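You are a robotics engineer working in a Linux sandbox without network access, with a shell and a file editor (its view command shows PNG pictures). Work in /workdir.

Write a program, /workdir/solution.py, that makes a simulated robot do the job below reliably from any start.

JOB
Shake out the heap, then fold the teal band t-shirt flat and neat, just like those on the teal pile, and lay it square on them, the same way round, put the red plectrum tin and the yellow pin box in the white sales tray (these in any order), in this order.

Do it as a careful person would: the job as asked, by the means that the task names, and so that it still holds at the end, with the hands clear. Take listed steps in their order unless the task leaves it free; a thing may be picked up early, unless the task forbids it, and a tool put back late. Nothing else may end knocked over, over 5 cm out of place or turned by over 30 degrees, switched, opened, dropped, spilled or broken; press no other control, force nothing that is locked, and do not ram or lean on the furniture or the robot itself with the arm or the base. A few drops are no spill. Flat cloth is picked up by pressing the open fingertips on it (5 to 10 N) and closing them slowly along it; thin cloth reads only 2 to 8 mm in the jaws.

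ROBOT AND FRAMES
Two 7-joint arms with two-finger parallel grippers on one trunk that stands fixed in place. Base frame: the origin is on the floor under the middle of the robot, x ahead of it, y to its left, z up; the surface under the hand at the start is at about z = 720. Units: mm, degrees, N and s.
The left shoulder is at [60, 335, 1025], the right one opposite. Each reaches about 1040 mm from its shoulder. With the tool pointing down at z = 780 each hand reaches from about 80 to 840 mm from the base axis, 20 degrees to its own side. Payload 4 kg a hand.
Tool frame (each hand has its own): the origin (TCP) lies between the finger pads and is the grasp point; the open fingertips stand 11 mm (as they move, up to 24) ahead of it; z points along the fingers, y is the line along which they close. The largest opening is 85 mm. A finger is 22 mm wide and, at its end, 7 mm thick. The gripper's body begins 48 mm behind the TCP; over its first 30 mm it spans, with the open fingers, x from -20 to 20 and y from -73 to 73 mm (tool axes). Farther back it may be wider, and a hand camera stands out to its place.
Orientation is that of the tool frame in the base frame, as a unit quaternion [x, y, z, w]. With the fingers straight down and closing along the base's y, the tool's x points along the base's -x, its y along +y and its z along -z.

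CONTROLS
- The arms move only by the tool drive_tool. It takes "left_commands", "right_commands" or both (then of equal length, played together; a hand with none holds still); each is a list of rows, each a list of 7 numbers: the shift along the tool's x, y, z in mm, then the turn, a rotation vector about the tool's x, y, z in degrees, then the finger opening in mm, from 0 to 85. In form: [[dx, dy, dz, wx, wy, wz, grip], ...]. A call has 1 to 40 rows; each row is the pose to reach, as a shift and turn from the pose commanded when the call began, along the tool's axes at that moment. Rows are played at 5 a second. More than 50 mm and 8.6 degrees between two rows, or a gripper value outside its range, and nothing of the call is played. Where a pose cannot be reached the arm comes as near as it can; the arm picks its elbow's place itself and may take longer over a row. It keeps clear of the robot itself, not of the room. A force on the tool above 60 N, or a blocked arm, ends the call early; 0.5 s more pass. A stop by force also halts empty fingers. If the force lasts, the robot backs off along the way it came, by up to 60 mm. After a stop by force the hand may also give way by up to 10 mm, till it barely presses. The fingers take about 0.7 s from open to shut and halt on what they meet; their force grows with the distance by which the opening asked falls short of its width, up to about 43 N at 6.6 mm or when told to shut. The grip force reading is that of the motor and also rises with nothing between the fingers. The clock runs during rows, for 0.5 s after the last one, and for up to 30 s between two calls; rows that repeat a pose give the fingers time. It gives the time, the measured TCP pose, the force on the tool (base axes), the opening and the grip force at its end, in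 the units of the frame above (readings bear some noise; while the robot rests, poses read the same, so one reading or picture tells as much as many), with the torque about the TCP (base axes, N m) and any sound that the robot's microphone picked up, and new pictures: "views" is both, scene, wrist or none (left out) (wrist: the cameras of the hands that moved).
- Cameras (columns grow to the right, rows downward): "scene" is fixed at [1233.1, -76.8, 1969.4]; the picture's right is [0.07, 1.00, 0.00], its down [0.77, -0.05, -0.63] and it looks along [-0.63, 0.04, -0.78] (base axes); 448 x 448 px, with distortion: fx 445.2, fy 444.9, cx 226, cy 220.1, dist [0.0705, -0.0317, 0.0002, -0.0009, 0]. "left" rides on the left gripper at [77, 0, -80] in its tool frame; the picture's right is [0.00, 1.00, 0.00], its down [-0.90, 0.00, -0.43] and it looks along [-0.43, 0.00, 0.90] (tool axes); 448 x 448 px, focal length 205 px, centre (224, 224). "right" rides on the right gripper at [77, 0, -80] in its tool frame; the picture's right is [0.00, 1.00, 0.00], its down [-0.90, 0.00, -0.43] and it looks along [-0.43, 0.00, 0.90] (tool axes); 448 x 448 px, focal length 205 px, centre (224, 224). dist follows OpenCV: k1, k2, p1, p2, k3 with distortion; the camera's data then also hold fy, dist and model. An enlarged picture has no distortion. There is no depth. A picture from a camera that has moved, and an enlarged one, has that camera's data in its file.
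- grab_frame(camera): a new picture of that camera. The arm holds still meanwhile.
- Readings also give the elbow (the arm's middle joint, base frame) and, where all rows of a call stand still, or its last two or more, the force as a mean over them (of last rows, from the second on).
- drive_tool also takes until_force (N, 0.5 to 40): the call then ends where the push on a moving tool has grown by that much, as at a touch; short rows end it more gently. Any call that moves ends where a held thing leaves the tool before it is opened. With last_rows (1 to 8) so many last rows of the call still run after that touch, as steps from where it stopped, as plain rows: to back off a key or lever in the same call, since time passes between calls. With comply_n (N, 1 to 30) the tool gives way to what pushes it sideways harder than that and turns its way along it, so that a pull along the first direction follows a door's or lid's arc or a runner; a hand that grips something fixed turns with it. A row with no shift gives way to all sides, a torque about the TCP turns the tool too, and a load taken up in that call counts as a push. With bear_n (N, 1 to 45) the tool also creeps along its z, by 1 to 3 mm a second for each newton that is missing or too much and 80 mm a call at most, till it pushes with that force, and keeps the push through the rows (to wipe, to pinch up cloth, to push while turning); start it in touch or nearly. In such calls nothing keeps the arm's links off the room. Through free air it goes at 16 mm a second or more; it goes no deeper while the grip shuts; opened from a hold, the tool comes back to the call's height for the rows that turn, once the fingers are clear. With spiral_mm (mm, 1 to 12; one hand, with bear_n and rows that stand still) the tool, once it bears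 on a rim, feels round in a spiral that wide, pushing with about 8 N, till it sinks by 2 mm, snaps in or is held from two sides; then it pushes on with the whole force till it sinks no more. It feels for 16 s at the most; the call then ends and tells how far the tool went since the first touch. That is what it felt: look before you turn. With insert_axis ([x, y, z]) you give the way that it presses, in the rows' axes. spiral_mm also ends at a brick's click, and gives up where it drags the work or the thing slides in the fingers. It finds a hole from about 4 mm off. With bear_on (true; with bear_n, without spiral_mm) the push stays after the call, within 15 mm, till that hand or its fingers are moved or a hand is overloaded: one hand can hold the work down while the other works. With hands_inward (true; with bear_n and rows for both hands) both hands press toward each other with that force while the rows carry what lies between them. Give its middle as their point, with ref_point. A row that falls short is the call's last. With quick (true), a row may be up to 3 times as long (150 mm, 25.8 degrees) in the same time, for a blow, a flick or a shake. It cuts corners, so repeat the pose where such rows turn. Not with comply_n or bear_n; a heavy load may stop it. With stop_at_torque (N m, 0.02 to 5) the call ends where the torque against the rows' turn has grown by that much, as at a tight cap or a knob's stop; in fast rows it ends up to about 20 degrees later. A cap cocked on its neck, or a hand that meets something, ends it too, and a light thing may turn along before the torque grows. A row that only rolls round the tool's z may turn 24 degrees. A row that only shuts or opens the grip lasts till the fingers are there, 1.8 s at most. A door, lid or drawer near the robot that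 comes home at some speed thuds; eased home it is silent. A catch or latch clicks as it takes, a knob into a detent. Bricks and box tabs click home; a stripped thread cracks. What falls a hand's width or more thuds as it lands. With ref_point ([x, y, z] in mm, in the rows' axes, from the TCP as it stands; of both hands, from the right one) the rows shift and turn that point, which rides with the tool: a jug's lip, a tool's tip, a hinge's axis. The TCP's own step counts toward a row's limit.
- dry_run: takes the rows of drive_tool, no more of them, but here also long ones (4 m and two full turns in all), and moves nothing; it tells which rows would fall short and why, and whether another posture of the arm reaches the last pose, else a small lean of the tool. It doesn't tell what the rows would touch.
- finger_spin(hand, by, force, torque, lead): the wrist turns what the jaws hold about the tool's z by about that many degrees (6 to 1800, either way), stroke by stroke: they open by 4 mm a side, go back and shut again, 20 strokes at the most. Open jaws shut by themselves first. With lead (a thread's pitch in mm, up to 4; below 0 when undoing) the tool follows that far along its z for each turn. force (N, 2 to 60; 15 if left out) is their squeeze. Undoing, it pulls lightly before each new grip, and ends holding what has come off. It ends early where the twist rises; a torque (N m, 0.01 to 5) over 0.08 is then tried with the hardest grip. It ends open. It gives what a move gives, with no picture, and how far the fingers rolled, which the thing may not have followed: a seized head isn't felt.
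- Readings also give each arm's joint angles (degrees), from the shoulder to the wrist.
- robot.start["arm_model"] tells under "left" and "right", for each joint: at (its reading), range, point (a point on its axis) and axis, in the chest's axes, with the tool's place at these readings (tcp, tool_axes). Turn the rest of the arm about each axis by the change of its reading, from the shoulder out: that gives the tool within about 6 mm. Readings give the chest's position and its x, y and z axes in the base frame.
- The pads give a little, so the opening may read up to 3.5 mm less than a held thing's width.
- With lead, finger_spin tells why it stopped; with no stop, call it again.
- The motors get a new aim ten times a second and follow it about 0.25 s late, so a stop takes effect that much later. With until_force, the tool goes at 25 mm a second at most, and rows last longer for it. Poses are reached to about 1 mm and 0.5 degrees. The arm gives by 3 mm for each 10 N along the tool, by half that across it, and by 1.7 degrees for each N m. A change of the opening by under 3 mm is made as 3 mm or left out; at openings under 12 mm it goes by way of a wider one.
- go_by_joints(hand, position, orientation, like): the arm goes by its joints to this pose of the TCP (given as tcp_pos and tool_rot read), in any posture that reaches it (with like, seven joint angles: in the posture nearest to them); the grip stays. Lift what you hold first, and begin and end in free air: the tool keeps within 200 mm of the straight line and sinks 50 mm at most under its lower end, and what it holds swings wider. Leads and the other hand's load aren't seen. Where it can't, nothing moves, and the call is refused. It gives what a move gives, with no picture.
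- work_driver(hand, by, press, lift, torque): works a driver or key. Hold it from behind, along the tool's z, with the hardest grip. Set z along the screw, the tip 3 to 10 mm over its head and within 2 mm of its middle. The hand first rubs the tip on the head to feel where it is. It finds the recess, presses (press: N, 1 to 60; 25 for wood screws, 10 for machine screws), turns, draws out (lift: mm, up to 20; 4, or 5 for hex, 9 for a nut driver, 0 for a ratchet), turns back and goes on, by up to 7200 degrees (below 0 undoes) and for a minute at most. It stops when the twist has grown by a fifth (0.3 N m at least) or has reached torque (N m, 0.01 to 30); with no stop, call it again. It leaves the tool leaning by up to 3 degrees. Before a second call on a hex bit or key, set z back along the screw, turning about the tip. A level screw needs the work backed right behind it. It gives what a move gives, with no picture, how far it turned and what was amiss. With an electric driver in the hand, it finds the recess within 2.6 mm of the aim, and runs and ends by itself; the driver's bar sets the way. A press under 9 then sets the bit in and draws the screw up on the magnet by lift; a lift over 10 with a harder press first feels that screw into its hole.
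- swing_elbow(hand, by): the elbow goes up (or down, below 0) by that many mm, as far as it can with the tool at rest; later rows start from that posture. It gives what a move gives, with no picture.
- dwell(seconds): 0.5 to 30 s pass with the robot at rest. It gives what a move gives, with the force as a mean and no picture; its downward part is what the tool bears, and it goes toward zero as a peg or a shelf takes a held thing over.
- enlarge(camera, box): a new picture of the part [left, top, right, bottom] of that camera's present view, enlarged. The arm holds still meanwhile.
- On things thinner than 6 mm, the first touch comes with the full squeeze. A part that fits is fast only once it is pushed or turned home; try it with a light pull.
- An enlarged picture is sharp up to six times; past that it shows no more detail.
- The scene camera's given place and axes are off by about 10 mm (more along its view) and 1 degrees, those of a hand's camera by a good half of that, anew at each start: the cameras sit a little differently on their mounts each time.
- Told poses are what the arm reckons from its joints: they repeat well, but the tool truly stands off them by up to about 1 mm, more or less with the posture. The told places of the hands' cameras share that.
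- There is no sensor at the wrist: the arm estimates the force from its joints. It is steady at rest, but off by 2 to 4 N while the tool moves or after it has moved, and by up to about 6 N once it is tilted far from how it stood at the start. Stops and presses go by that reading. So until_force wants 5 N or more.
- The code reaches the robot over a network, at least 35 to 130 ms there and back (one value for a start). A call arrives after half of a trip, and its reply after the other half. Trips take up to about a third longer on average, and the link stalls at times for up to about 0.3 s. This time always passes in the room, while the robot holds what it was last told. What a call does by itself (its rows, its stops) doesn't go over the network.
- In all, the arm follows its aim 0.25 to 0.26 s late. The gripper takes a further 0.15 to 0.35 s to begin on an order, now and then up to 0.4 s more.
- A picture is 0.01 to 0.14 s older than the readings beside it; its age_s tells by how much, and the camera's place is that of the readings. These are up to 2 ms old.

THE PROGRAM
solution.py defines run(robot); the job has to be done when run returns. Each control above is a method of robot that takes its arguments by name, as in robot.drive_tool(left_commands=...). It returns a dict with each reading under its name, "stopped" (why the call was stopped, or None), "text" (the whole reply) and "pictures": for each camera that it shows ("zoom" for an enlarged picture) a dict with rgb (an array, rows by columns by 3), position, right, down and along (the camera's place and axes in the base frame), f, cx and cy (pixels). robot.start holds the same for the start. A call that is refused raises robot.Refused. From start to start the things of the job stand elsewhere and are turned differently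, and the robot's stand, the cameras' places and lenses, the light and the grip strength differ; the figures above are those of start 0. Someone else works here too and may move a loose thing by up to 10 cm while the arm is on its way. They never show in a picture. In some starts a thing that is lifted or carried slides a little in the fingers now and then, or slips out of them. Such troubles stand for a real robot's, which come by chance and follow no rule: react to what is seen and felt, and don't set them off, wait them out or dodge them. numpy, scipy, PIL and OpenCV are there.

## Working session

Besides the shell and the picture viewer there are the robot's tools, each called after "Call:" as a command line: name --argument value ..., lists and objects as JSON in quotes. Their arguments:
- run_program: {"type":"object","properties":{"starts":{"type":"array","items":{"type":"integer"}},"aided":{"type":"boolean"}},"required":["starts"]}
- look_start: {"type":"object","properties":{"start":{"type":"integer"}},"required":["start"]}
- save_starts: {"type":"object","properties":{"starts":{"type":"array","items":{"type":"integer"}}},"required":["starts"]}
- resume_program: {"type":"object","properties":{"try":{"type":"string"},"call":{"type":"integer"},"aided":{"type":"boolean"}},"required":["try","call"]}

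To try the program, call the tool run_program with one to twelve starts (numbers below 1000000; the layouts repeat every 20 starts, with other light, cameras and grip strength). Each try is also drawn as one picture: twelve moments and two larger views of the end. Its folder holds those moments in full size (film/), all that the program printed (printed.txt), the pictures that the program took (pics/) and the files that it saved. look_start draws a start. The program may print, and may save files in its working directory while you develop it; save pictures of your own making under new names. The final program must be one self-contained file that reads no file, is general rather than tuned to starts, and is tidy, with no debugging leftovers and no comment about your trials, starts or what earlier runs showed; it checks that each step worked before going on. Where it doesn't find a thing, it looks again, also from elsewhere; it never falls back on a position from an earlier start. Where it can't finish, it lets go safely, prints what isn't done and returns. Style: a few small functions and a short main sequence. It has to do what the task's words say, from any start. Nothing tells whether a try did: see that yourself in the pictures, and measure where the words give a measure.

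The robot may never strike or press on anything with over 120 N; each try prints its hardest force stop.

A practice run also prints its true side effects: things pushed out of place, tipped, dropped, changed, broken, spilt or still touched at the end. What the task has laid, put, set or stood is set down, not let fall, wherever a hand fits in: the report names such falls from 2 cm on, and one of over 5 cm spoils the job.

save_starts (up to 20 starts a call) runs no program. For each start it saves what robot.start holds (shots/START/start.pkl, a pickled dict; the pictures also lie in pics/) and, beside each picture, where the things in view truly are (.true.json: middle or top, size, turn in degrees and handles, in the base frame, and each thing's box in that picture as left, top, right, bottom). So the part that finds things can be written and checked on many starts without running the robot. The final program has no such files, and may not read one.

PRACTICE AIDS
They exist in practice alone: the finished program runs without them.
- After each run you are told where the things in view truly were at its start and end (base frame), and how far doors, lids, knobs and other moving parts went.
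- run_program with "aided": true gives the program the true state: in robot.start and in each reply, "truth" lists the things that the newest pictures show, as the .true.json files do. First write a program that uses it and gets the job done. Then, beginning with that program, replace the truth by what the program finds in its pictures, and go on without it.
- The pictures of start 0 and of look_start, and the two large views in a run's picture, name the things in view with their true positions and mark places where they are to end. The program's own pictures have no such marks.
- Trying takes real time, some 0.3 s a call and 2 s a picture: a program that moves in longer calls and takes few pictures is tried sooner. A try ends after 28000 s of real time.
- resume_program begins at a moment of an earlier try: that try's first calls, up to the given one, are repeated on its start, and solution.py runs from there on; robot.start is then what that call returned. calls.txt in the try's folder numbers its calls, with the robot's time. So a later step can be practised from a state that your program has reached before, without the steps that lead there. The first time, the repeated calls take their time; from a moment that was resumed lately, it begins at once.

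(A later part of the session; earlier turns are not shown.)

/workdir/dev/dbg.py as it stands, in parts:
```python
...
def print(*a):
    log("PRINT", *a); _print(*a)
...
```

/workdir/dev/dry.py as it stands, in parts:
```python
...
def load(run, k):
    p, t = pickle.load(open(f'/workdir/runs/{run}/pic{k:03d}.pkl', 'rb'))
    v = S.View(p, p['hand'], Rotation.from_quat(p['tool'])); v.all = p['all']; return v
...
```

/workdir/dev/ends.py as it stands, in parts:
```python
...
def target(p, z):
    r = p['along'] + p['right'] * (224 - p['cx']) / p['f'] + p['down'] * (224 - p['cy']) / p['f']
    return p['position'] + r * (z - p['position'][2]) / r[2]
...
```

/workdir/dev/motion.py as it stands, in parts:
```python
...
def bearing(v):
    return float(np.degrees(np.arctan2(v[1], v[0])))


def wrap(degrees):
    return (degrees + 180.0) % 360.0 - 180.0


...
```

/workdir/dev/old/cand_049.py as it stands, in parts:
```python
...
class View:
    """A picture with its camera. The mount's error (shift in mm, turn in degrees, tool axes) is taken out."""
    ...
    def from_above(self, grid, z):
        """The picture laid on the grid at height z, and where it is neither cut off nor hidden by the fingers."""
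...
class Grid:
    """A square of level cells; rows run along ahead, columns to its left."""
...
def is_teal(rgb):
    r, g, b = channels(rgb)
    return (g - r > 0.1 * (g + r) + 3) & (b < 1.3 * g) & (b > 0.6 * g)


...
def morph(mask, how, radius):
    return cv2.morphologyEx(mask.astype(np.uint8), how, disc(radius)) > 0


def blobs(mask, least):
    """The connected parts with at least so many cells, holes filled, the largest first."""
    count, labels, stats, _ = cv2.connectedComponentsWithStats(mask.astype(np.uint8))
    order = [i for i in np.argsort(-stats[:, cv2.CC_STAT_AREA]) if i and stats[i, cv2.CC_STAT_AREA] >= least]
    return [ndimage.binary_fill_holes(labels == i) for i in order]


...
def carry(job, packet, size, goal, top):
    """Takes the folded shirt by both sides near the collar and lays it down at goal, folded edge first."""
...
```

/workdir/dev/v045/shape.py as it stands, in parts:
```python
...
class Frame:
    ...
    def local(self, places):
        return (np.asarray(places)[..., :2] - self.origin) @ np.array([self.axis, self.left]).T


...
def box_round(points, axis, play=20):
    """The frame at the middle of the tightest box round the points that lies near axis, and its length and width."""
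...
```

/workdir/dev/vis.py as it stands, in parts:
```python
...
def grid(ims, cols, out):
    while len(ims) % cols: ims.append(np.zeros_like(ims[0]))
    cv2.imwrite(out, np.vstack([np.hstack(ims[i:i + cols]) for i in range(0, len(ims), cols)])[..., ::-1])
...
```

```bash
cd /workdir && sed -n 900,1430p solution.py
```

```text
    def both(along, height):
        places = {h: bench.above(work.spot(along, SIDE[h] * half), height) for h in HANDS}
        return {h: Pose(p, arms.easy_yaw(h, p, work.left), -15 * SIDE[h] * work.left, step=60) for h, p in places.items()}

    move_both(arms, {h: Pose(arms.place(h) + [0, 0, 150], step=50) for h in HANDS}, both(150, 400))
    shake(job, HANDS, at(45 * work.axis, 0))
    move_both(arms, both(far, 370), both(far, 330), both(near, 60))
    check_hold(arms, HANDS)
    let_go(job, {h: NOWHERE for h in HANDS})


def lay_from_hem(job, hem):
    """Lifts the shirt by the corners of its hem, shakes it and draws it onto the table again, over the near edge."""
    arms, bench, work, poses = job.arms, job.bench, job.work, {}
    for hand in HANDS:
        corner, _ = job.outline.tip(lambda points: hem.local(points) @ [-1, -SIDE[hand]] - 1000 * (hem.local(points)[:, 0] > 120))
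        poses[hand] = pinch_pose(job, hand, corner + 15 * hem.axis + 16 * SIDE[hand] * hem.left, hem.left)
    pinch(job, poses)
    line = arms.place("left")[:2] - arms.place("right")[:2]
    half, turn = np.linalg.norm(line) / 2 + 3, wrap(bearing(work.left) - bearing(line))
    edge = -bench.depth(work.origin)
    reach, last = (1010, 45) if job.far_hand else (978, 18)
    near = nearest(job, work, half, max(edge - 60, 265 - work.origin @ work.axis), 170)
    far = min(farthest(job, work, h, half, HEM - 12, reach) for h in HANDS)
    low = 240 if near < edge - 20 and not job.far_hand else 400

    def both(along, height, step=60):
        return {h: Pose(bench.above(work.spot(along, SIDE[h] * half), height), poses[h].yaw + turn, step=step) for h in HANDS}

    move_both(arms, {h: Pose(arms.place(h) + at(60 * hem.axis, 120), step=50) for h in HANDS}, both(120, 480))
    shake(job, HANDS, [0, 0, 30])
    move_both(arms, both(near, 480, 40), *[both(near, 480)] * 2, both(near, low, 50), both(near + 180, 0.55 * low, 40),
              both(far - 60, last + 32, 40), both(far, last, 25))
    check_hold(arms, HANDS)
    let_go(job, {h: 30 * SIDE[h] * work.left if job.far_hand else NOWHERE for h in HANDS})
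    if job.far_hand:
        draw_on(job)


def draw_on(job):
    """Draws the shirt the rest of the way onto the table, with the far hand at the middle of the hem."""
    arms, hand, work = job.arms, job.far_hand, job.work
    place = job.look().edge(work.spot(200, 0), work.axis) - 14 * work.axis
    pinch(job, {hand: pinch_pose(job, hand, place, work.axis)}, 6, inward={hand: -work.axis})
    arms.move({hand: [Pose(arms.place(hand) + [0, 0, 12]), Pose(job.bench.above(work.spot(HEM - 25, 0), 12), step=15)]})
    check_hold(arms, [hand])
    let_go(job, {hand: 30 * work.axis}, 24)


def lies_flat(outline, frame):
    """Whether the outline nowhere falls much short of the flat shirt's at collar, sides and hem."""
    spots = np.array([(-1, 0), (-8, 40), (0, 60), (15, 94), *[(a, HALF_WIDTH) for a in (190, 260, 330)], *[(HEM - 10, b) for b in (0, 50, 100)]])
    return outline.depth_in(frame.spot(*np.vstack([spots, spots * [1, -1]]).T)).min() > -14


def shake_out(job, length):
    """From a hold by one hand: works along to two opposite tips of the shirt and spreads it between them."""
    string_out(job, length, job.heap_hand)
    string_out(job, 540, OTHER[job.heap_hand])
    spread(job)


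def lay_flat(job):
    """Lays the spread shirt flat on its print, collar toward the robot. Gives its frame."""
    laid = spreads = 0
    for _ in range(10):
        outline = job.look()
        likeness, hem = outline.hem(-job.work.axis)
        if likeness > 0.95 and not outline.print_shows and lies_flat(outline, frame := outline.shirt_frame(hem)):
            return frame
        if likeness < 0.95 or outline.share_of_flat() < 0.55 + 0.25 * laid:
            if spreads == 3:
                break
            take_far_tip(job)
            spread(job)
            laid, spreads = 0, spreads + 1
        elif outline.print_shows:
            take_side(job, 1)
            shake_out(job, 540)
            laid = spreads = 0
        else:
            lay_from_hem(job, hem)
            laid += 1
    raise Trouble("the shirt would not lie flat on its print")


# ---------------------------------------------------------------- folding

def turn_over(job, targets, height, rise, tilt=0):
    """Carries pinched edges in an arc to that height over their targets, and strokes them flat in letting go."""
    arms, goals, ways = job.arms, {}, {}
    for hand, target in targets.items():
        p = arms.pose(hand)
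        lean = arms.complete(hand, Pose(job.bench.above(target, height), None, p.lean - tilt * unit(target - p.place[:2])), p).lean
        travel = job.bench.above(target, height + tip_drop(lean)) - p.place
        ways[hand] = unit(travel[:2])
        goals[hand] = [Pose(p.place + at(travel[:2] * (1 - np.cos(a)) / 2, rise * np.sin(a) + travel[2] * np.sin(a / 2)),
                            p.yaw, p.lean - tilt * a / np.pi * ways[hand], step=40) for a in np.linspace(0, np.pi, 9)[1:]]
    arms.move(goals)
    check_hold(arms, targets)
    let_go(job, {h: 30 * way for h, way in ways.items()}, 24)


def pinch_sides(job, frame, places, sides):
    """Pinches the shirt's edges at these places on these sides, or further in where things lie close. Gives where, in the frame."""
    poses = {}
    for hand, place in places.items():
        outward = sides[hand] * frame.left
        while job.bench.clearance(place + 12 * outward) < 18 and (place - frame.origin) @ outward > 150:
            place = place - 5 * outward
        poses[hand] = pinch_pose(job, hand, place - 14 * outward, outward)
    pinch(job, poses, 6, inward={h: -side * frame.left for h, side in sides.items()})
    return {h: frame.local(job.arms.place(h)) * [1, side] for h, side in sides.items()}


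def fold_corners(job, frame, half, sides):
    """Folds the sides in at the hem; sides tells which one each hand takes."""
    places = {h: job.outline.edge(frame.spot(farthest(job, frame, h, 30, 390), 0), side * frame.left) for h, side in sides.items()}
    for hand, (along, out) in pinch_sides(job, frame, places, sides).items():
        turn_over(job, {hand: frame.spot(along - 5, sides[hand] * (2 * half - max(out, 126) + 6))}, 22, 30)
        job.arms.move({hand: job.rest(hand)})


def fold_sleeves(job, frame, half, sides):
    """Draws the sleeves out straight and folds them in."""
    tips = {h: job.outline.tip(lambda points: frame.local(points) @ [0, side])[0] for h, side in sides.items()}
    held = {h: (along, max(out, 160)) for h, (along, out) in pinch_sides(job, frame, tips, sides).items()}
    job.arms.move({h: [Pose(job.arms.place(h) + [0, 0, 15]), Pose(job.bench.above(frame.spot(along, sides[h] * (out + 8)), 20), step=15)]
                   for h, (along, out) in held.items()})
    check_hold(job.arms, sides)
    for hand, (along, out) in held.items():
        turn_over(job, {hand: frame.spot(along - 20, sides[hand] * (2 * half - out + 13))}, 27, 0.8 * (out - half) - 23)
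        job.arms.move({hand: job.rest(hand)})


def fold_sides(job, frame, half):
    """Folds both sides in, at the hem and then at the sleeves, again where they are seen to lie out still."""
    for _ in range(9 if job.far_hand else 7):
        corners, sleeves = ({job.far_hand or h: SIDE[h] for h in HANDS if job.outline.reach(frame, SIDE[h], *part) > half + play}
                            for part, play in (((385, 430), 20), ((40, 170), 40)))
        if not corners and not sleeves:
            return
        try:
            fold_corners(job, frame, half, corners) if corners else fold_sleeves(job, frame, half, sleeves)
        except Trouble as trouble:
            print(f"Trying again, as {trouble}.")
            set_down(job)
        job.look(height=10)
    raise Trouble("the sides would not stay folded")


def draw_nearer(job, strip, poses, end):
    """Draws the pinched strip toward the robot if the fold's end is far off; where there is no room for that, by lifting it.

    Gives how far the hem has come."""
    arms = job.arms
    span = max(np.linalg.norm(strip.spot(HEM - 60, SIDE[h] * 150) - arms.shoulder[h][:2]) for h in HANDS)
    room = min(strip.origin @ strip.axis - 330, strip.local(arms.place("left"))[0] - nearest(job, strip, 79, -HEM))
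    pull = max(0, min(span - 630, 170, room))
    lack = max(0, end - pull - min(farthest(job, strip, h, 85, 2 * HEM) - 35 for h in HANDS))
    heights = [20 * np.sqrt(lack), min(20 * np.sqrt(lack), 150)] if lack else [6]
    arms.move({h: [Pose(arms.place(h) - at(pull * strip.axis, -height), p.yaw, p.lean, step=25) for height in heights]
               for h, p in poses.items()})
    return pull + lack


def fold_in_half(job, frame, length):
    """Folds the collar over onto the hem."""
    arms, outline, poses = job.arms, job.outline, {}
    ends = [np.mean([outline.edge(frame.spot(along, 0), side * frame.left) for side in (1, -1)], axis=0) for along in (60, 380)]
    strip = Frame(ends[0], ends[1] - ends[0])
    for hand in HANDS:
        place = outline.edge(strip.spot(0, SIDE[hand] * 79), -strip.axis) + 14 * strip.axis
        lean = -15 * SIDE[hand] * strip.left
        poses[hand] = Pose(job.bench.above(place, tip_drop(lean)), bearing(strip.axis) + SIDE[hand] * 270, lean, 40)
    pinch(job, poses, 6, inward={h: strip.axis for h in HANDS})
    held = {h: strip.local(arms.place(h)) for h in HANDS}
    end = np.mean([along for along, _ in held.values()]) + 2 * (length - 8)
    end -= draw_nearer(job, strip, poses, end)
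    turn_over(job, {h: strip.spot(end, side + 6 * SIDE[h]) for h, (_, side) in held.items()}, 22, 65, 20)
    return Frame(strip.spot(end + 45 - length / 2, 0), strip.axis)


def find_packet(job, guess):
    """The frame and size of the folded shirt."""
    return box_round(job.look(guess.origin, 200, height=14).points, guess.axis)


def untidiness(outline, packet, size, model):
    """The packet's worst fault, as a share of what is allowed: in size, squareness, things sticking out, place of the collar."""
    if not outline.print_shows:
        return np.inf
    spots, printed = packet.local(outline.points), packet.local(outline.print)
    top = printed[printed[:, 0] > np.percentile(printed[:, 0], 98) - 35].mean(axis=0)
    collar = spots[np.abs(spots[:, 1]) < 40, 0].max() - top[0]
    return max(np.abs(size - model - [8, 4]).max() / 22, (1 - len(spots) * CELL ** 2 / size.prod()) / 0.09,
               (np.abs(spots[:, 1]).max() - size[1] / 2) / 15, abs(top[1]) / 22, (COLLAR_TO_PRINT - collar) / 20)


def fold(job, frame, allowed):
    """Folds the flat shirt to the size of those on the pile. Gives its frame and size."""
    length, width = job.pile.size
    fold_sides(job, frame, width / 2 - 4)
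    packet, size = find_packet(job, retry(job, lambda: fold_in_half(job, frame, length), 2))
    print(f"The folded shirt measures {size[0]:.0f} x {size[1]:.0f} mm, those on the pile {length:.0f} x {width:.0f} mm.")
    if untidiness(job.outline, packet, size, job.pile.size) > allowed:
        raise Trouble("the folded shirt is not like those on the pile")
    return packet, size


def carry(job, packet, size, goal, top):
    """Takes the folded shirt by both sides near the collar and lays it down at goal, folded edge first."""
    arms, along, fold, width, poses = job.arms, 132 - size[0] / 2, -size[0] / 2, size[1] / 2 - 42, {}
    for hand in HANDS:
        lean = -15 * SIDE[hand] * packet.left + 10 * packet.axis
        place = packet.spot(along, SIDE[hand] * (46 + width / 2))
        poses[hand] = Pose(job.bench.above(place, tip_drop(lean)), bearing(packet.axis) + 180 * SIDE[hand], lean, width)
    pinch(job, poses, 10, inward={h: -SIDE[h] * packet.left for h in HANDS})
    half, hang = np.linalg.norm(arms.place("left") - arms.place("right")) / 2 + 3, along - fold

    def both(frame, along, z, pitch, step=30):
        places = {h: frame.spot(along, SIDE[h] * half) for h in HANDS}
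        pitch = min(pitch, max(10, min(np.linalg.norm(p - arms.shoulder[h][:2]) for h, p in places.items()) / 4 - 100))
        return {h: Pose(at(p, z), bearing(frame.axis) + 180 * SIDE[h], pitch * frame.axis - 15 * SIDE[h] * frame.left, step=step)
                for h, p in places.items()}

    high = top + hang + 45
    move_both(arms, *[both(packet, fold + hang * np.cos(a), job.bench.z + 12 + (hang - 10) * np.sin(a), 10 + 25 * a)
                      for a in np.radians([20, 45, 70, 90])],
              both(packet, fold, high, 50), both(goal, fold + 5, high, 50, 45), *[both(goal, fold + 5, high, 50)] * 2)
    check_hold(arms, HANDS)
    move_both(arms, *[both(goal, fold + 5 + (hang - 5) * np.sin(a), top + 14 + (hang - 20) * np.cos(a) ** 1.3, 50 - 18 * a, 20)
                      for a in np.radians([0, 15, 35, 60, 89])])
    check_hold(arms, HANDS)
    let_go(job, {h: at(30 * SIDE[h] * goal.left, 0)[:2] for h in HANDS}, 26)


# ---------------------------------------------------------------- the pile, its board and the small things

TIN, BOX, TRAY = "red plectrum tin", "yellow pin box", "white sales tray"
SIZES = {TIN: (42, 42, 20), BOX: (46, 34, 22), TRAY: (130, 75, 16)}
BOARD_HEIGHT, TRAY_FLOOR = 28.0, 4.0


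def colour_of(name, rgb):
    """How red, yellow or white each cell is."""
    r, g, b = channels(rgb)
    if name == TRAY:
        return (np.minimum(r, b) - 0.7 * np.abs(r - b)) / 255
    return np.maximum(r - np.maximum(g, b) if name == TIN else np.minimum(r, g) - b, 0) / (r + g + b + 40)


def shape_of(points):
    """The frame along the longer side of the points' tightest box, that box's sides, and the share of it that their hull fills."""
    hull = cv2.convexHull(points.astype(np.float32))
    middle, sides, turn = cv2.minAreaRect(hull)
    return Frame(middle, heading(turn + 90 * (sides[1] > sides[0]))), np.sort(sides)[::-1], cv2.contourArea(hull) / np.prod(sides)


def spot_thing(name, view, near, floor):
    """The frame of the blob round near that has the thing's colour and is most like it in shape, or None."""
    grid, size, found = Grid(near, 240, cell=1), np.array(SIZES[name][:2]), []
    rgb, shown = view.from_above(grid, floor + SIZES[name][2])
    colour = colour_of(name, rgb) * shown
    for level in np.linspace(0.15, 0.9, 16) if name == TRAY else np.linspace(0.08, 0.38, 11):
        mask = ndimage.binary_fill_holes(morph(colour > level, cv2.MORPH_CLOSE, 3))
        for blob in blobs(morph(mask, cv2.MORPH_OPEN, 0 if name == TRAY else 3), 0.25 * size.prod()):
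            frame, sides, filled = shape_of(grid.points[blob])
            misfit = np.abs(sides - size - 0.5).max() / (5 + 0.07 * size[0]) + 3 * abs(filled - (0.8 if name == TIN else 0.97))
            if misfit < 1.3 and shown[morph(blob, cv2.MORPH_DILATE, 3)].all():
                found.append((misfit + np.linalg.norm(frame.origin - near) / 300, frame))
    return min(found, key=lambda f: f[0], default=(0, None))[1]


def teal_top(view, near, z, ahead):
    """The frame and size of the teal top at height z that is nearest to near."""
    grid = Grid(near, 300)
    rgb, shown = view.from_above(grid, z)
    parts = blobs(morph(is_teal(rgb) & shown, cv2.MORPH_CLOSE, 2), 15000 / CELL ** 2)
    if not parts:
        raise Trouble("the pile is not in sight")
    return box_round(min((grid.points[part] for part in parts), key=lambda p: np.linalg.norm(p.mean(axis=0) - near)), ahead, 44)


def board_under(view, pile, bench):
    """The frame and size of the board on which the pile lies."""
    grid = Grid(pile.origin, 300, pile.axis)
    things = things_on_table([view], grid, bench.z + BOARD_HEIGHT, pile.spot(0, 270)) & (bench.depth(grid.points) > 15)
    under = np.linalg.norm(grid.points - pile.origin, axis=-1) < 80
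    parts = [part for part in blobs(morph(things, cv2.MORPH_OPEN, 5), 1) if part[under].any()]
    if not parts:
        raise Trouble("the board is not in sight")
    return box_round(grid.points[parts[0]], pile.axis, 2)


ROUNDED_EDGES = np.array([5.0, 9.0])
ATTEMPTS = 8


class Pile:
    """The pile of folded shirts and the board that it lies on; home is where the board was at first."""

    def __init__(self, job, hand, near):
        self.hand, guess = hand, job.bench.z + 100
        view = self.look(job, near, guess)
        self.top = feel_top(job.arms, hand, teal_top(view, near, guess, job.bench.ahead)[0].origin, guess)
        self.frame, flat_part = teal_top(view, near, self.top, job.bench.ahead)
        self.board, self.board_size = board_under(view, self.frame, job.bench)
        self.size, self.home, self.added = flat_part + ROUNDED_EDGES, self.board, 0

    def look(self, job, near, z):
        job.arms.move({OTHER[self.hand]: job.rest(OTHER[self.hand])})
        return look_down(job.eyes, at(near - 30 * job.bench.ahead, z - 30), job.bench.left, 240, [self.hand])[0]

    def outline(self, job):
        """The frame and size of the pile as it is seen from above now."""
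        return teal_top(self.look(job, self.frame.origin, self.top), self.frame.origin, self.top + self.added, self.frame.axis)

    def note(self, frame):
        """Notes that the pile is now there, and the board with it."""
        axis = heading(bearing(self.board.axis) + bearing(frame.axis) - bearing(self.frame.axis))
        self.frame, self.board = frame, Frame(frame.spot(*self.frame.local(self.board.origin)), axis)

    def floor(self, bench, place):
        """The height of the board or the table, whichever is under that place."""
        return bench.z + BOARD_HEIGHT * (np.abs(self.board.local(place)) < self.board_size / 2 + 12).all()


def board_shift(job):
    """The least push of the board that brings the pile within reach of both hands and leaves it on the table."""
    pile, hand = job.pile.frame, OTHER[job.pile.hand]
    grip, shoulder = pile.spot(55, 62 * SIDE[hand]), job.arms.shoulder[hand][:2]
    if np.linalg.norm(grip - shoulder) < 975:
        return NOWHERE
    across = bearing(SIDE[hand] * pile.left)
    for inward in (20, 15, 10, 5, 0):
        way = heading(across + np.clip(wrap(bearing(SIDE[hand] * job.bench.left) + inward * SIDE[hand] - across), -20, 20))
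        shift = way * min(range(0, 460, 10), key=lambda far: max(np.linalg.norm(grip + far * way - shoulder), 960))
        if job.bench.depth(job.pile.board.origin + shift) > job.pile.board_size[0] / 2 - 10:
            break
    return shift


def creep(arms, hand, place, force):
    """Moves the hand slowly toward place until it meets that force. Tells whether it did."""
    p = arms.pose(hand)
    spots = np.linspace(p.place, place, int(np.linalg.norm(place - p.place) / 8) + 2)[1:]
    return arms.play({hand: [Pose(spot, p.yaw, p.lean, p.grip) for spot in spots]}, until_force=force)["stopped"]


def push_board(job, shift):
    """Pushes the board by shift, with the shut fingers against its side, off its middle if it has to be turned back."""
    arms, pile, hand, way = job.arms, job.pile, job.pile.hand, unit(shift)
    normal = pile.board.left * np.sign(pile.board.left @ way)
    offset = 7 + normal @ pile.board.left * np.clip(wrap(bearing(pile.home.axis) - bearing(pile.board.axis)), -10, 10)
    start = job.bench.above(pile.board.spot(offset, 0) - way * (pile.board_size[1] / 2 + 40) / (way @ normal), 12)
    tilt = 10 * (arms.outward(hand, start) @ normal) * normal
    leans = [arms.least_lean(hand, start + at(far, 0), pile.board.axis, tilt) for far in (NOWHERE, shift + 50 * way)]
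    if any(lean is None for lean in leans):
        raise Trouble("the board is out of reach")
    lean, yaw = max(leans, key=np.linalg.norm), arms.easy_yaw(hand, start)
    yaw += wrap(bearing(normal) - yaw)
    arms.move({hand: [Pose(at(arms.place(hand), job.bench.z + 220)), *[Pose(start + [0, 0, rise], yaw, lean, 0) for rise in (200, 35)]],
               OTHER[hand]: job.rest(OTHER[hand])})
    felt = not creep(arms, hand, start, 10) and creep(arms, hand, start + at(70 * way, 0), 6)
    slid = felt and not creep(arms, hand, arms.place(hand) + at(shift, 0), 35)
    arms.move({hand: [Pose(arms.place(hand) - at(back * normal, -rise), None, lean) for back, rise in ((25, 0), (35, 200))]})
    if not slid:
        raise Trouble("the board would not slide")
    pile.note(Frame(pile.frame.origin + shift, pile.frame.axis))
    pile.note(pile.outline(job)[0])


def slide_board(job, goal):
    """Slides the board's middle to goal, in stages that are short enough for it to keep its course."""
    for _ in range(4):
        shift, left = goal - job.pile.board.origin, job.pile.board.left
        across = left * (left @ shift)
        if np.linalg.norm(across) < 20:
            return
        shift = across + (shift - across) * min(1, 0.5 * np.linalg.norm(across) / max(1, np.linalg.norm(shift - across)))
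        push_board(job, shift / np.ceil(np.linalg.norm(shift) / 250))


def return_board(job):
    slide_board(job, job.pile.home.origin)


def make_room(job, packet, size, shift):
    """Moves the folded shirt aside if the shifted board would come too near it. Gives its frame and size."""
    bench, aside = job.bench, -SIDE[job.pile.hand] * job.bench.left
    lack = 275 - (packet.origin - job.pile.frame.origin - shift) @ aside
    if lack <= 0:
        return packet, size
    goal = Frame(packet.origin + (lack + 20) * aside, packet.axis)
    while bench.clearance(goal.origin) < 160 and bench.depth(goal.origin) > 135:
        goal.origin = goal.origin - 5 * bench.ahead
    carry(job, packet, size, goal, bench.z)
    return find_packet(job, goal)


def stack(job, packet, size):
    """Lays the folded shirt on the pile; a board that is too far off is first slid nearer."""
    pile = job.pile
    pile.note(pile.outline(job)[0])
    if (shift := board_shift(job)).any():
        packet, size = make_room(job, packet, size, shift)
        slide_board(job, pile.board.origin + shift)
    goal = pile.frame
    carry(job, packet, size, goal, pile.top)
    pile.added = 15
    pile.frame, outline = pile.outline(job)
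    overhang = np.abs(goal.local(pile.frame.origin)) + (outline - pile.size) / 2
    if overhang.max() > 22 or abs(wrap(bearing(pile.frame.axis) - bearing(goal.axis))) > 8:
        raise Trouble("the shirt does not lie square on the pile")


def find_thing(job, name, near):
    """The frame of a small thing, from a look at where it is expected or from wider looks round that."""
    pile = job.pile
    for along, side, radius in ((0, 0, 130), (0, 110, 190), (0, -110, 190), (-60, 0, 220), (110, 0, 220), (0, 0, 260)):
        target = job.bench.above(near + along * pile.board.axis + side * pile.board.left, BOARD_HEIGHT + 15)
        with suppress(Trouble):
            view = look_down(job.eyes, target, pile.board.left, radius, [pile.hand])[0]
            if frame := spot_thing(name, view, near, pile.floor(job.bench, near)):
                return spot_thing(name, view, frame.origin, pile.floor(job.bench, frame.origin)) or frame
    raise Trouble(f"the {name} is not in sight")


def grip_pose(job, place, height, closing, opening):
    """Fingers that close along that line and lean toward the pile, so that the camera stays clear of it."""
    ahead = leftward(closing) * np.sign(leftward(closing) @ job.pile.board.axis)
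    return Pose(at(place, job.pile.floor(job.bench, place) + height), job.arms.easy_yaw(job.pile.hand, place, closing), 22 * ahead, opening)


def check_thing(job, name):
    if abs(job.arms.opening(job.pile.hand) - SIZES[name][1] + 1) > 4:
        raise Trouble(f"the {name} is not in the fingers")


def take_thing(job, name, frame, tray):
    """Grips the thing, a little off its middle where the tray leaves the finger little room."""
    arms, hand, width = job.arms, job.pile.hand, SIZES[name][1]
    along = tray.local(frame.origin)[0]
    offset = np.sign(along) * np.clip((20 + (SIZES[TRAY][0] + width) / 2 - abs(along)) / 2, 0, 4)
    pose = grip_pose(job, frame.origin + offset * tray.axis, 7, job.pile.board.left if name == TIN else frame.left, width + 12)
    arms.move({hand: [Pose(pose.place + [0, 0, rise], pose.yaw, pose.lean, pose.grip) for rise in (90, 25)]})
    if creep(arms, hand, pose.place, 8) and arms.place(hand)[2] > pose.place[2] + 6:
        raise Trouble(f"the fingers met something at the {name}")
    arms.move({hand: [Pose(grip=width - 8)] * 4})
    check_thing(job, name)


def lay_in_tray(job, name, tray, end):
    """Carries the thing low over the rim to that end of the tray and sets it down by touch."""
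    arms, hand = job.arms, job.pile.hand
    pose = grip_pose(job, tray.spot(end * (47 - SIZES[name][1] / 2), 0), TRAY_FLOOR + 7, tray.axis, None)
    high = max(pose.place[2] + 22, arms.place(hand)[2] + 8)
    arms.move({hand: [Pose(at(arms.place(hand), high), None, arms.pose(hand).lean, step=20), Pose(at(pose.place, high), pose.yaw, pose.lean, step=30)]})
    check_thing(job, name)
    creep(arms, hand, pose.place - [0, 0, 4], 6)


def release(job):
    """Sets down what the fingers hold, opens them a little and lifts them away."""
    arms, hand = job.arms, job.pile.hand
    if arms.opening(hand) > arms.grip[hand] + 3 and arms.reading[hand + "_ft_force"][2] < 4:
        creep(arms, hand, at(arms.place(hand), job.pile.floor(job.bench, arms.place(hand)) + 3), 6)
    p = arms.pose(hand)
    arms.move({hand: [Pose(grip=min(85, arms.opening(hand) + 8))] * 4 + [Pose(p.place + [0, 0, rise], None, p.lean, step=30) for rise in (30, 110)]})


def in_tray(name, thing, tray):
    return (np.abs(tray.local(thing.origin)) < np.array(SIZES[TRAY][:2]) / 2 - SIZES[name][1] / 2 + 2).all()


def fill_tray(job):
    """Puts the tin at the tray's far end and the box at the other, each until it is seen to lie there."""
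    near = dict.fromkeys((TRAY, TIN, BOX), job.pile.board.spot(-130, 0))
    for _ in range(8):
        seen = {name: find_thing(job, name, place) for name, place in near.items()}
        near = {name: frame.origin for name, frame in seen.items()}
        missing = [name for name in (TIN, BOX) if not in_tray(name, seen[name], seen[TRAY])]
        if not missing:
            return
        name = missing[0]
        end = -np.sign(seen[TRAY].local(near[BOX if name == TIN else TIN])[0])
        try:
            take_thing(job, name, find_thing(job, name, near[name]), seen[TRAY])
            lay_in_tray(job, name, seen[TRAY], end)
            near[name] = near[TRAY]
        except Trouble as trouble:
            print(f"Trying again, as {trouble}.")
        release(job)
    raise Trouble("the tin and the box are not both in the tray")


# ---------------------------------------------------------------- the job

def shirt_onto_pile(job):
    """Shakes out, folds and stacks the shirt; where that fails it begins again, allowing a little more each time."""
    for attempt in range(ATTEMPTS):
        try:
            if attempt:
                with suppress(Trouble):
                    return_board(job)
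                take_again(job)
            else:
                take_heap(job)
            shake_out(job, 540 if attempt else 340)
            return stack(job, *fold(job, lay_flat(job), min(0.85 + 0.04 * attempt, 1.1)))
        except Trouble as trouble:
            print(f"The shirt has to be begun again, as {trouble}.")
            set_down(job)
    raise Trouble("the shirt is not folded and on the pile")


def run(robot):
    try:
        job = Job(Arms(robot))
    except Trouble as trouble:
        print(f"Nothing is done: {trouble}.")
        return
    for step in (shirt_onto_pile, return_board, fill_tray):
        try:
            step(job)
        except Trouble as trouble:
            print(f"Not done: {trouble}.")
            set_down(job)
    job.withdraw()
```

View /workdir/v/a.png

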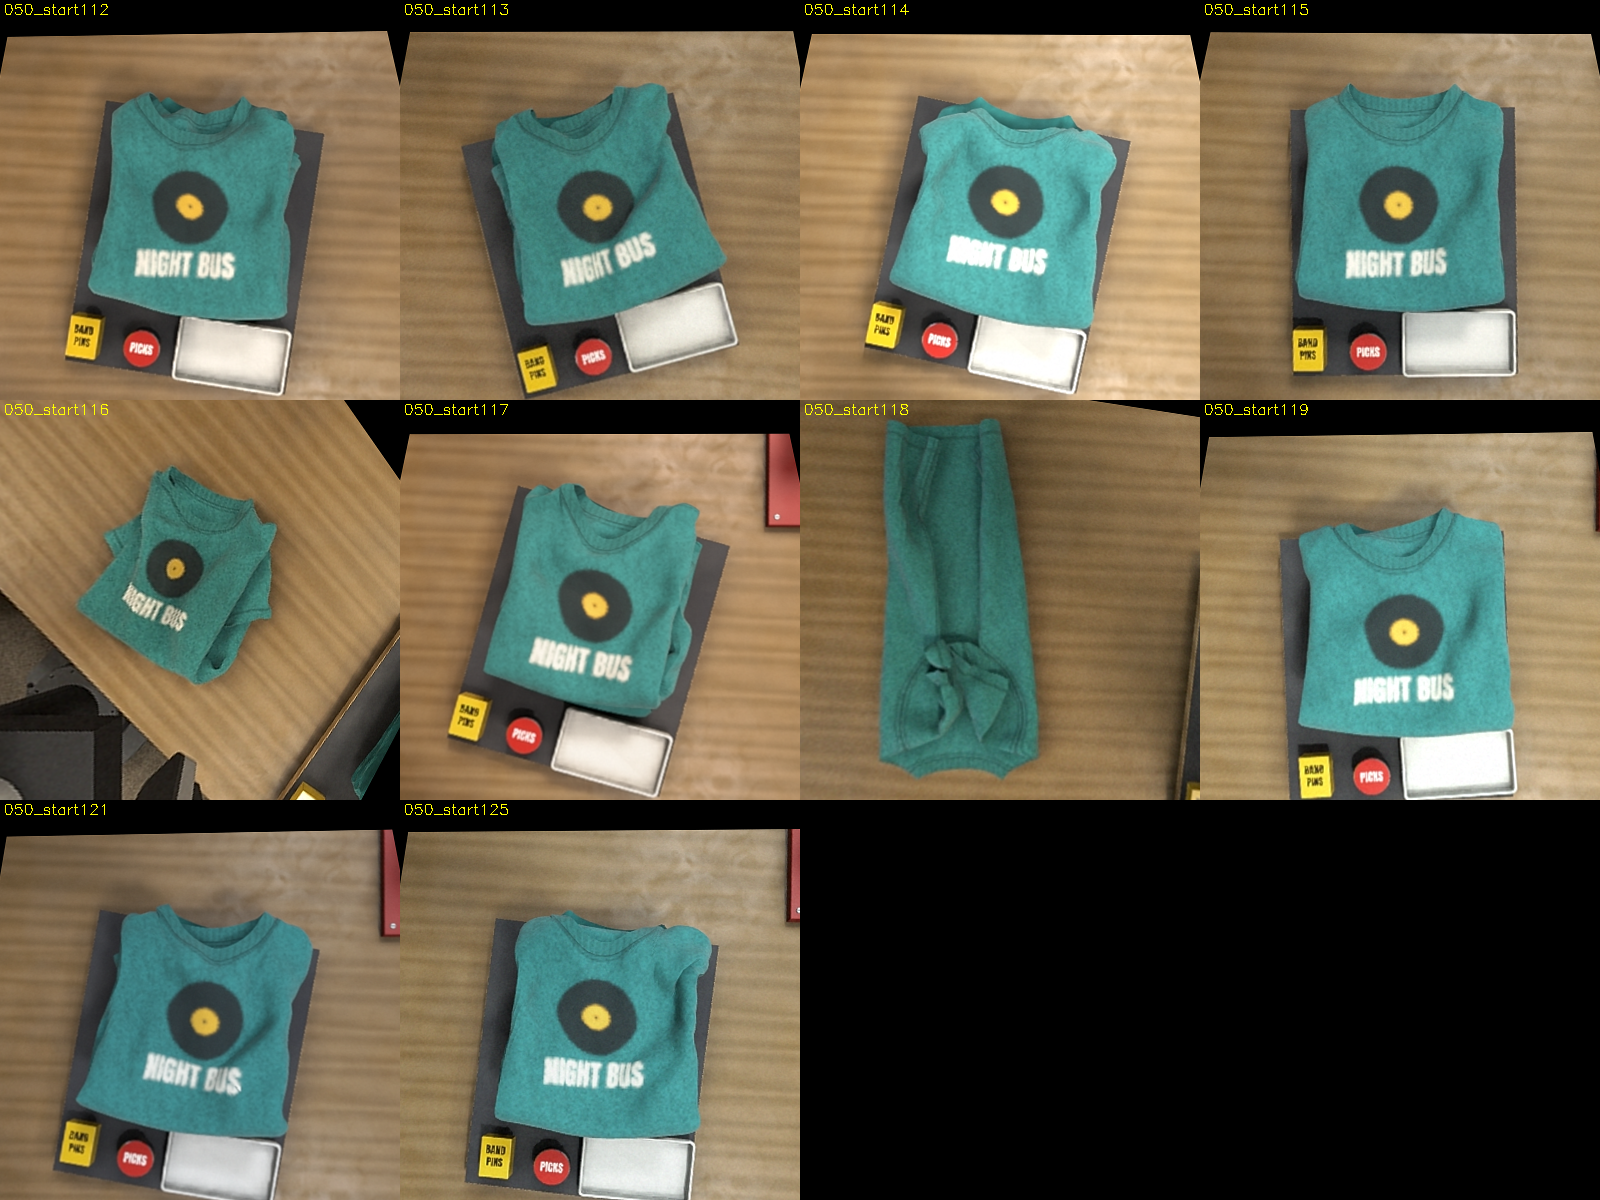

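```bash
cd /workdir && cat dev/meas.py; cat dev/ends.py; for s in 112 113 114 115 117 118 119 121 125; do python dev/meas.py "050_start$s" 2>&1 | tail -1; done; sed -n 120,200p runs/050_start116/calls.txt | tr '\n' ';'
```

```text
"""meas.py GLOB: edges of the stacked shirt against the pile's, from the pictures before and after stacking."""
import sys, glob, os, numpy as np, cv2, importlib.util
sys.path.insert(0, '/workdir/dev'); from ends import load, target; import vis
spec = importlib.util.spec_from_file_location('s', '/workdir/dev/old/solution_045.py'); S = importlib.util.module_from_spec(spec); spec.loader.exec_module(S)
def mask(p, c, z):
    g = S.Grid(c[:2], 260, cell=1); rgb, shown = S.View(p).from_above(g, z)
    parts = S.blobs(S.morph(S.is_teal(rgb) & shown, cv2.MORPH_CLOSE, 2), 15000)
    return min((g.points[q] for q in parts), key=lambda q: np.linalg.norm(q.mean(0) - c[:2]))
def board(p, c):
    g = S.Grid(c[:2], 260, cell=1); rgb, shown = S.View(p).from_above(g, 768)
    m = S.blobs(S.morph(S.colour_of(S.BOX, rgb) > .32, cv2.MORPH_CLOSE, 3), 600); m = [q for q in m if q.sum() < 2800]
    return min((g.points[q].mean(0) for q in m), key=lambda q: q[0])
for run in sorted(sum([glob.glob('/workdir/runs/' + g) for g in sys.argv[1:]], [])):
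    pics = [load(f) for f in sorted(glob.glob(run + '/pics/*_zoom.json'), key=lambda f: int(os.path.basename(f).split('_')[0]))]
    big = [p for p in pics if p['f'] < 380 and p['position'][2] > 1140]
    after, before = big[-1], pics[8]
    ca, cb = target(after, 780), target(before, 780)
    a, b = mask(after, ca, 820), mask(before, cb, 803)
    a = a - (board(after, ca) - board(before, cb))
    fb, sb = S.box_round(b, np.array([1., 0]), 44); fa, sa = S.box_round(a, fb.axis, 20)
    la, lb = fb.local(a), fb.local(b)
    ea, eb = np.percentile(la, [0, 100], axis=0), np.percentile(lb, [0, 100], axis=0)
    own = fa.local(a); out = max((np.percentile(own, 100, axis=0) - np.percentile(own, 97, axis=0) - .03 * sa).max(), (np.percentile(own, 3, axis=0) - .03 * sa - np.percentile(own, 0, axis=0)).max())
    print(os.path.basename(run), 'size', sa.round(), 'pile', sb.round(), 'edges near/far/right/left', (ea - eb).T.ravel().round(), 'turn %.0f' % S.wrap(S.bearing(fa.axis) - S.bearing(fb.axis)), 'fill %.2f' % (len(a) / sa.prod()), 'out %.0f' % out)
"""ends.py GLOB: the pile before and after stacking, from above, out of the program's own pictures."""
import sys, glob, json, numpy as np, cv2, os
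sys.path.insert(0, '/workdir/dev'); import vis
def load(f):
    d = json.load(open(f)); p = {k: np.array(v) if isinstance(v, list) else v for k, v in d.items()}
    p['rgb'] = cv2.imread(f[:-4] + 'png')[..., ::-1].copy(); return p
def target(p, z):
    r = p['along'] + p['right'] * (224 - p['cx']) / p['f'] + p['down'] * (224 - p['cy']) / p['f']
    return p['position'] + r * (z - p['position'][2]) / r[2]
if __name__ == '__main__':
  ims = []
  for run in sorted(sum([glob.glob('/workdir/runs/' + g) for g in sys.argv[1:]], [])):
    pics = [load(f) for f in sorted(glob.glob(run + '/pics/*_zoom.json'), key=lambda f: int(os.path.basename(f).split('_')[0]))]
    p = [p for p in pics if p['f'] < 380 and p['position'][2] > 1140][-1]; c = target(p, 780) + [5, 0, 0]
    im = vis.top(p, c, 200, 1.0, 825).copy(); cv2.putText(im, os.path.basename(run), (3, 14), 0, .5, (255, 255, 0), 1); ims.append(im)
  vis.grid(ims, 4, '/workdir/v/a.png')
ValueError: min() iterable argument is empty
ValueError: min() iterable argument is empty
ValueError: min() iterable argument is empty
ValueError: min() iterable argument is empty
ValueError: min() iterable argument is empty
ValueError: min() iterable argument is empty
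ValueError: min() iterable argument is empty
ValueError: min() iterable argument is empty
ValueError: min() iterable argument is empty
120 240.7 s drive_tool;121 245.2 s drive_tool;122 246.0 s drive_tool;123 246.8 s drive_tool;124 250.6 s drive_tool;125 254.2 s drive_tool;126 258.2 s drive_tool;127 258.2 s enlarge;128 258.3 s enlarge;129 260.8 s drive_tool;130 264.6 s drive_tool;131 268.2 s drive_tool;132 268.3 s enlarge;133 268.4 s enlarge;134 270.8 s drive_tool;135 273.3 s drive_tool;136 274.1 s drive_tool;137 276.2 s drive_tool;138 280.3 s drive_tool;139 283.9 s drive_tool;140 284.0 s enlarge;141 284.1 s enlarge;142 286.6 s drive_tool;143 288.6 s drive_tool;144 289.4 s drive_tool;145 292.3 s drive_tool;146 296.4 s drive_tool;147 299.9 s drive_tool;148 299.9 s enlarge;149 300.0 s enlarge;150 303.2 s drive_tool;151 305.0 s drive_tool;152 306.6 s drive_tool;153 308.9 s drive_tool;154 312.9 s drive_tool;155 316.5 s drive_tool;156 316.6 s enlarge;157 316.6 s enlarge;158 319.2 s drive_tool;159 321.8 s drive_tool;160 322.6 s drive_tool;161 325.5 s drive_tool;162 329.6 s drive_tool;163 333.1 s drive_tool;164 333.2 s enlarge;165 333.3 s enlarge;166 335.9 s drive_tool;167 337.8 s drive_tool;168 339.3 s drive_tool;169 341.6 s drive_tool;170 345.7 s drive_tool;171 348.5 s drive_tool;172 348.5 s enlarge;173 348.6 s enlarge;174 351.8 s drive_tool;175 354.4 s drive_tool;176 355.2 s drive_tool;177 357.3 s drive_tool;178 360.8 s drive_tool;179 363.6 s drive_tool;180 363.6 s enlarge;181 363.7 s enlarge;182 366.2 s drive_tool;183 370.1 s drive_tool;184 371.7 s drive_tool;185 374.0 s drive_tool;186 377.3 s drive_tool;187 380.1 s drive_tool;188 380.2 s enlarge;189 380.3 s enlarge;190 382.8 s drive_tool;191 384.7 s drive_tool;192 385.5 s drive_tool;193 387.4 s drive_tool;194 391.5 s drive_tool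;195 395.0 s drive_tool;196 395.0 s enlarge;197 395.1 s enlarge;198 398.1 s drive_tool;199 400.9 s drive_tool;200 401.6 s drive_tool;
```

```bash
cd /workdir && cat > dev/meas2.py <<'E'
"""meas2.py GLOB: the stacked shirt against the pile, from the program's looks just before and after the carry."""
import sys, glob, os, numpy as np, cv2, importlib.util
sys.path.insert(0, '/workdir/dev'); from ends import load, target; import vis
spec = importlib.util.spec_from_file_location('s', '/workdir/dev/old/cand_049.py'); S = importlib.util.module_from_spec(spec); spec.loader.exec_module(S)
def mask(p, c, z):
    g = S.Grid(c[:2], 260, cell=1); rgb, shown = S.View(p).from_above(g, z)
    parts = S.blobs(S.morph(S.is_teal(rgb) & shown, cv2.MORPH_CLOSE, 2), 15000)
    return min((g.points[q] for q in parts), key=lambda q: np.linalg.norm(q.mean(0) - c[:2]))
ims = []
for run in sorted(sum([glob.glob('/workdir/runs/' + g) for g in sys.argv[1:]], [])):
    fs = sorted(glob.glob(run + '/pics/*_zoom.json'), key=lambda f: int(os.path.basename(f).split('_')[0]))
    pics = [load(f) for f in fs]
    print(os.path.basename(run), [(os.path.basename(f).split('_')[0], int(p['f']), int(p['position'][2]), target(p, 780)[:2].round().tolist()) for f, p in zip(fs, pics)][-22:])
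E
python dev/meas2.py 050_start112 050_start118 050_start125
```

```text
050_start112 [('074', 300, 1224, [560.0, 141.0]), ('075', 302, 1225, [561.0, -13.0]), ('092', 297, 1225, [553.0, 142.0]), ('093', 300, 1221, [560.0, -13.0]), ('108', 299, 1225, [558.0, 141.0]), ('109', 303, 1225, [561.0, -16.0]), ('119', 408, 1099, [694.0, 124.0]), ('120', 406, 1098, [696.0, 11.0]), ('123', 335, 1193, [586.0, -387.0]), ('135', 336, 1194, [589.0, -385.0]), ('137', 431, 1040, [463.0, -370.0]), ('139', 423, 1039, [464.0, -371.0]), ('141', 427, 1039, [463.0, -370.0]), ('143', 360, 1112, [486.0, -256.0]), ('145', 425, 1039, [466.0, -322.0]), ('156', 429, 1040, [456.0, -429.0]), ('158', 423, 1038, [457.0, -430.0]), ('160', 454, 1059, [474.0, -254.0]), ('162', 491, 1079, [476.0, -254.0]), ('172', 427, 1040, [456.0, -429.0]), ('174', 459, 1059, [448.0, -457.0]), ('176', 425, 1039, [456.0, -430.0])]
050_start118 [('123', 406, 1098, [695.0, 124.0]), ('127', 258, 1116, [405.0, -239.0]), ('138', 255, 1114, [403.0, -240.0]), ('140', 412, 1019, [351.0, -224.0]), ('142', 313, 1073, [331.0, -101.0]), ('144', 264, 1032, [284.0, -340.0]), ('146', 412, 1019, [352.0, -226.0]), ('148', 408, 1018, [352.0, -224.0]), ('151', 313, 1073, [331.0, -102.0]), ('153', 402, 1019, [348.0, -178.0]), ('163', 348, 979, [338.0, -285.0]), ('165', 346, 979, [336.0, -283.0]), ('167', 288, 1053, [313.0, -160.0]), ('169', 425, 1039, [353.0, -112.0]), ('171', 427, 1040, [352.0, -114.0]), ('178', 348, 980, [336.0, -285.0]), ('180', 346, 979, [333.0, -321.0]), ('182', 423, 1039, [352.0, -113.0]), ('185', 397, 1019, [364.0, -173.0]), ('195', 348, 980, [337.0, -286.0]), ('197', 346, 979, [333.0, -315.0]), ('199', 342, 979, [334.0, -285.0])]
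050_start125 [('114', 302, 1207, [806.0, 79.0]), ('115', 298, 1203, [799.0, -100.0]), ('127', 415, 1101, [868.0, 47.0]), ('128', 413, 1100, [866.0, -71.0]), ('131', 346, 1194, [834.0, -498.0]), ('144', 320, 1175, [759.0, -300.0]), ('155', 319, 1174, [772.0, -299.0]), ('166', 319, 1174, [780.0, -312.0]), ('175', 345, 1193, [830.0, -500.0]), ('177', 493, 1080, [670.0, -475.0]), ('179', 387, 1133, [706.0, -368.0]), ('181', 389, 1134, [663.0, -590.0]), ('183', 496, 1080, [671.0, -474.0]), ('186', 488, 1079, [671.0, -475.0]), ('188', 491, 1079, [667.0, -445.0]), ('198', 488, 1079, [666.0, -546.0]), ('200', 493, 1080, [665.0, -545.0]), ('202', 491, 1079, [679.0, -382.0]), ('204', 488, 1079, [680.0, -383.0]), ('214', 491, 1079, [664.0, -546.0]), ('216', 488, 1078, [662.0, -571.0]), ('218', 491, 1081, [665.0, -546.0])]
```

```bash
cd /workdir && python - <<'E'
s=open('dev/meas2.py').read()
s=s[:s.index("    print(os.path.basename(run), [")]+'''    n = [int(os.path.basename(f).split('_')[0]) for f in fs]
    pairs = [i for i in range(len(n) - 1) if 9 <= n[i + 1] - n[i] <= 15 and pics[i]['f'] < 380 and abs(pics[i]['f'] - pics[i + 1]['f']) < 25
             and pics[i]['position'][2] > 1090 and np.linalg.norm(pics[i]['position'] - pics[i + 1]['position']) < 40]
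    if not pairs: print(os.path.basename(run), 'no stack'); continue
    before, after = pics[pairs[-1]], pics[pairs[-1] + 1]
    c = target(before, 780)
    a, b = mask(after, c, 820), mask(before, c, 803)
    fb, sb = S.box_round(b, np.array([1., 0]), 44); fa, sa = S.box_round(a, fb.axis, 20)
    ea, eb = (np.percentile(fb.local(x), [0, 100], axis=0) for x in (a, b))
    own = fa.local(a); out = max((np.percentile(own, 100, axis=0) - np.percentile(own, 97, axis=0) - .03 * sa).max(), (np.percentile(own, 3, axis=0) - .03 * sa - np.percentile(own, 0, axis=0)).max())
    print(os.path.basename(run), 'size', sa.round(), 'pile', sb.round(), 'edges near/far/right/left', (ea - eb).T.ravel().round(), 'turn %.0f' % S.wrap(S.bearing(fa.axis) - S.bearing(fb.axis)), 'fill %.2f' % (len(a) / sa.prod()), 'out %.0f' % out)
    for p, z, t in ((before, 803, 'before'), (after, 820, 'after')):
        im = vis.top(p, c + [10, 0, 0], 170, 1.0, z).copy(); cv2.putText(im, os.path.basename(run)[-3:] + ' ' + t, (3, 14), 0, .5, (255, 255, 0), 1); ims.append(im)
vis.grid(ims, 6, '/workdir/v/a.png')
'''
open('dev/meas2.py','w').write(s)
E
python dev/meas2.py '050*'
```

```text
050_start112 size [214. 193.] pile [212. 179.] edges near/far/right/left [ -1.   6. -11.   8.] turn 2 fill 0.97 out 13
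050_start113 size [212. 197.] pile [212. 181.] edges near/far/right/left [ -4.  -3. -23.   4.] turn 2 fill 0.96 out 12
050_start114 size [206. 198.] pile [208. 176.] edges near/far/right/left [ -6.  -6. -17.  13.] turn -0 fill 0.97 out 10
050_start115 size [218. 203.] pile [215. 183.] edges near/far/right/left [ -1.   4. -10.  14.] turn -2 fill 0.98 out 12
050_start116 no stack
050_start117 size [214. 189.] pile [211. 178.] edges near/far/right/left [  3.   9. -10.   7.] turn 4 fill 0.95 out 11
050_start118 size [222. 203.] pile [214. 183.] edges near/far/right/left [ -4.  10. -18.   4.] turn 2 fill 0.98 out 12
050_start119 size [217. 207.] pile [214. 183.] edges near/far/right/left [ -1.   6. -16.  14.] turn 0 fill 0.98 out 13
050_start121 size [221. 201.] pile [214. 182.] edges near/far/right/left [ -4.   7. -16.  14.] turn 0 fill 0.95 out 15
050_start125 size [217. 199.] pile [215. 183.] edges near/far/right/left [ -9.  -7. -17.   5.] turn 3 fill 0.98 out 10
```

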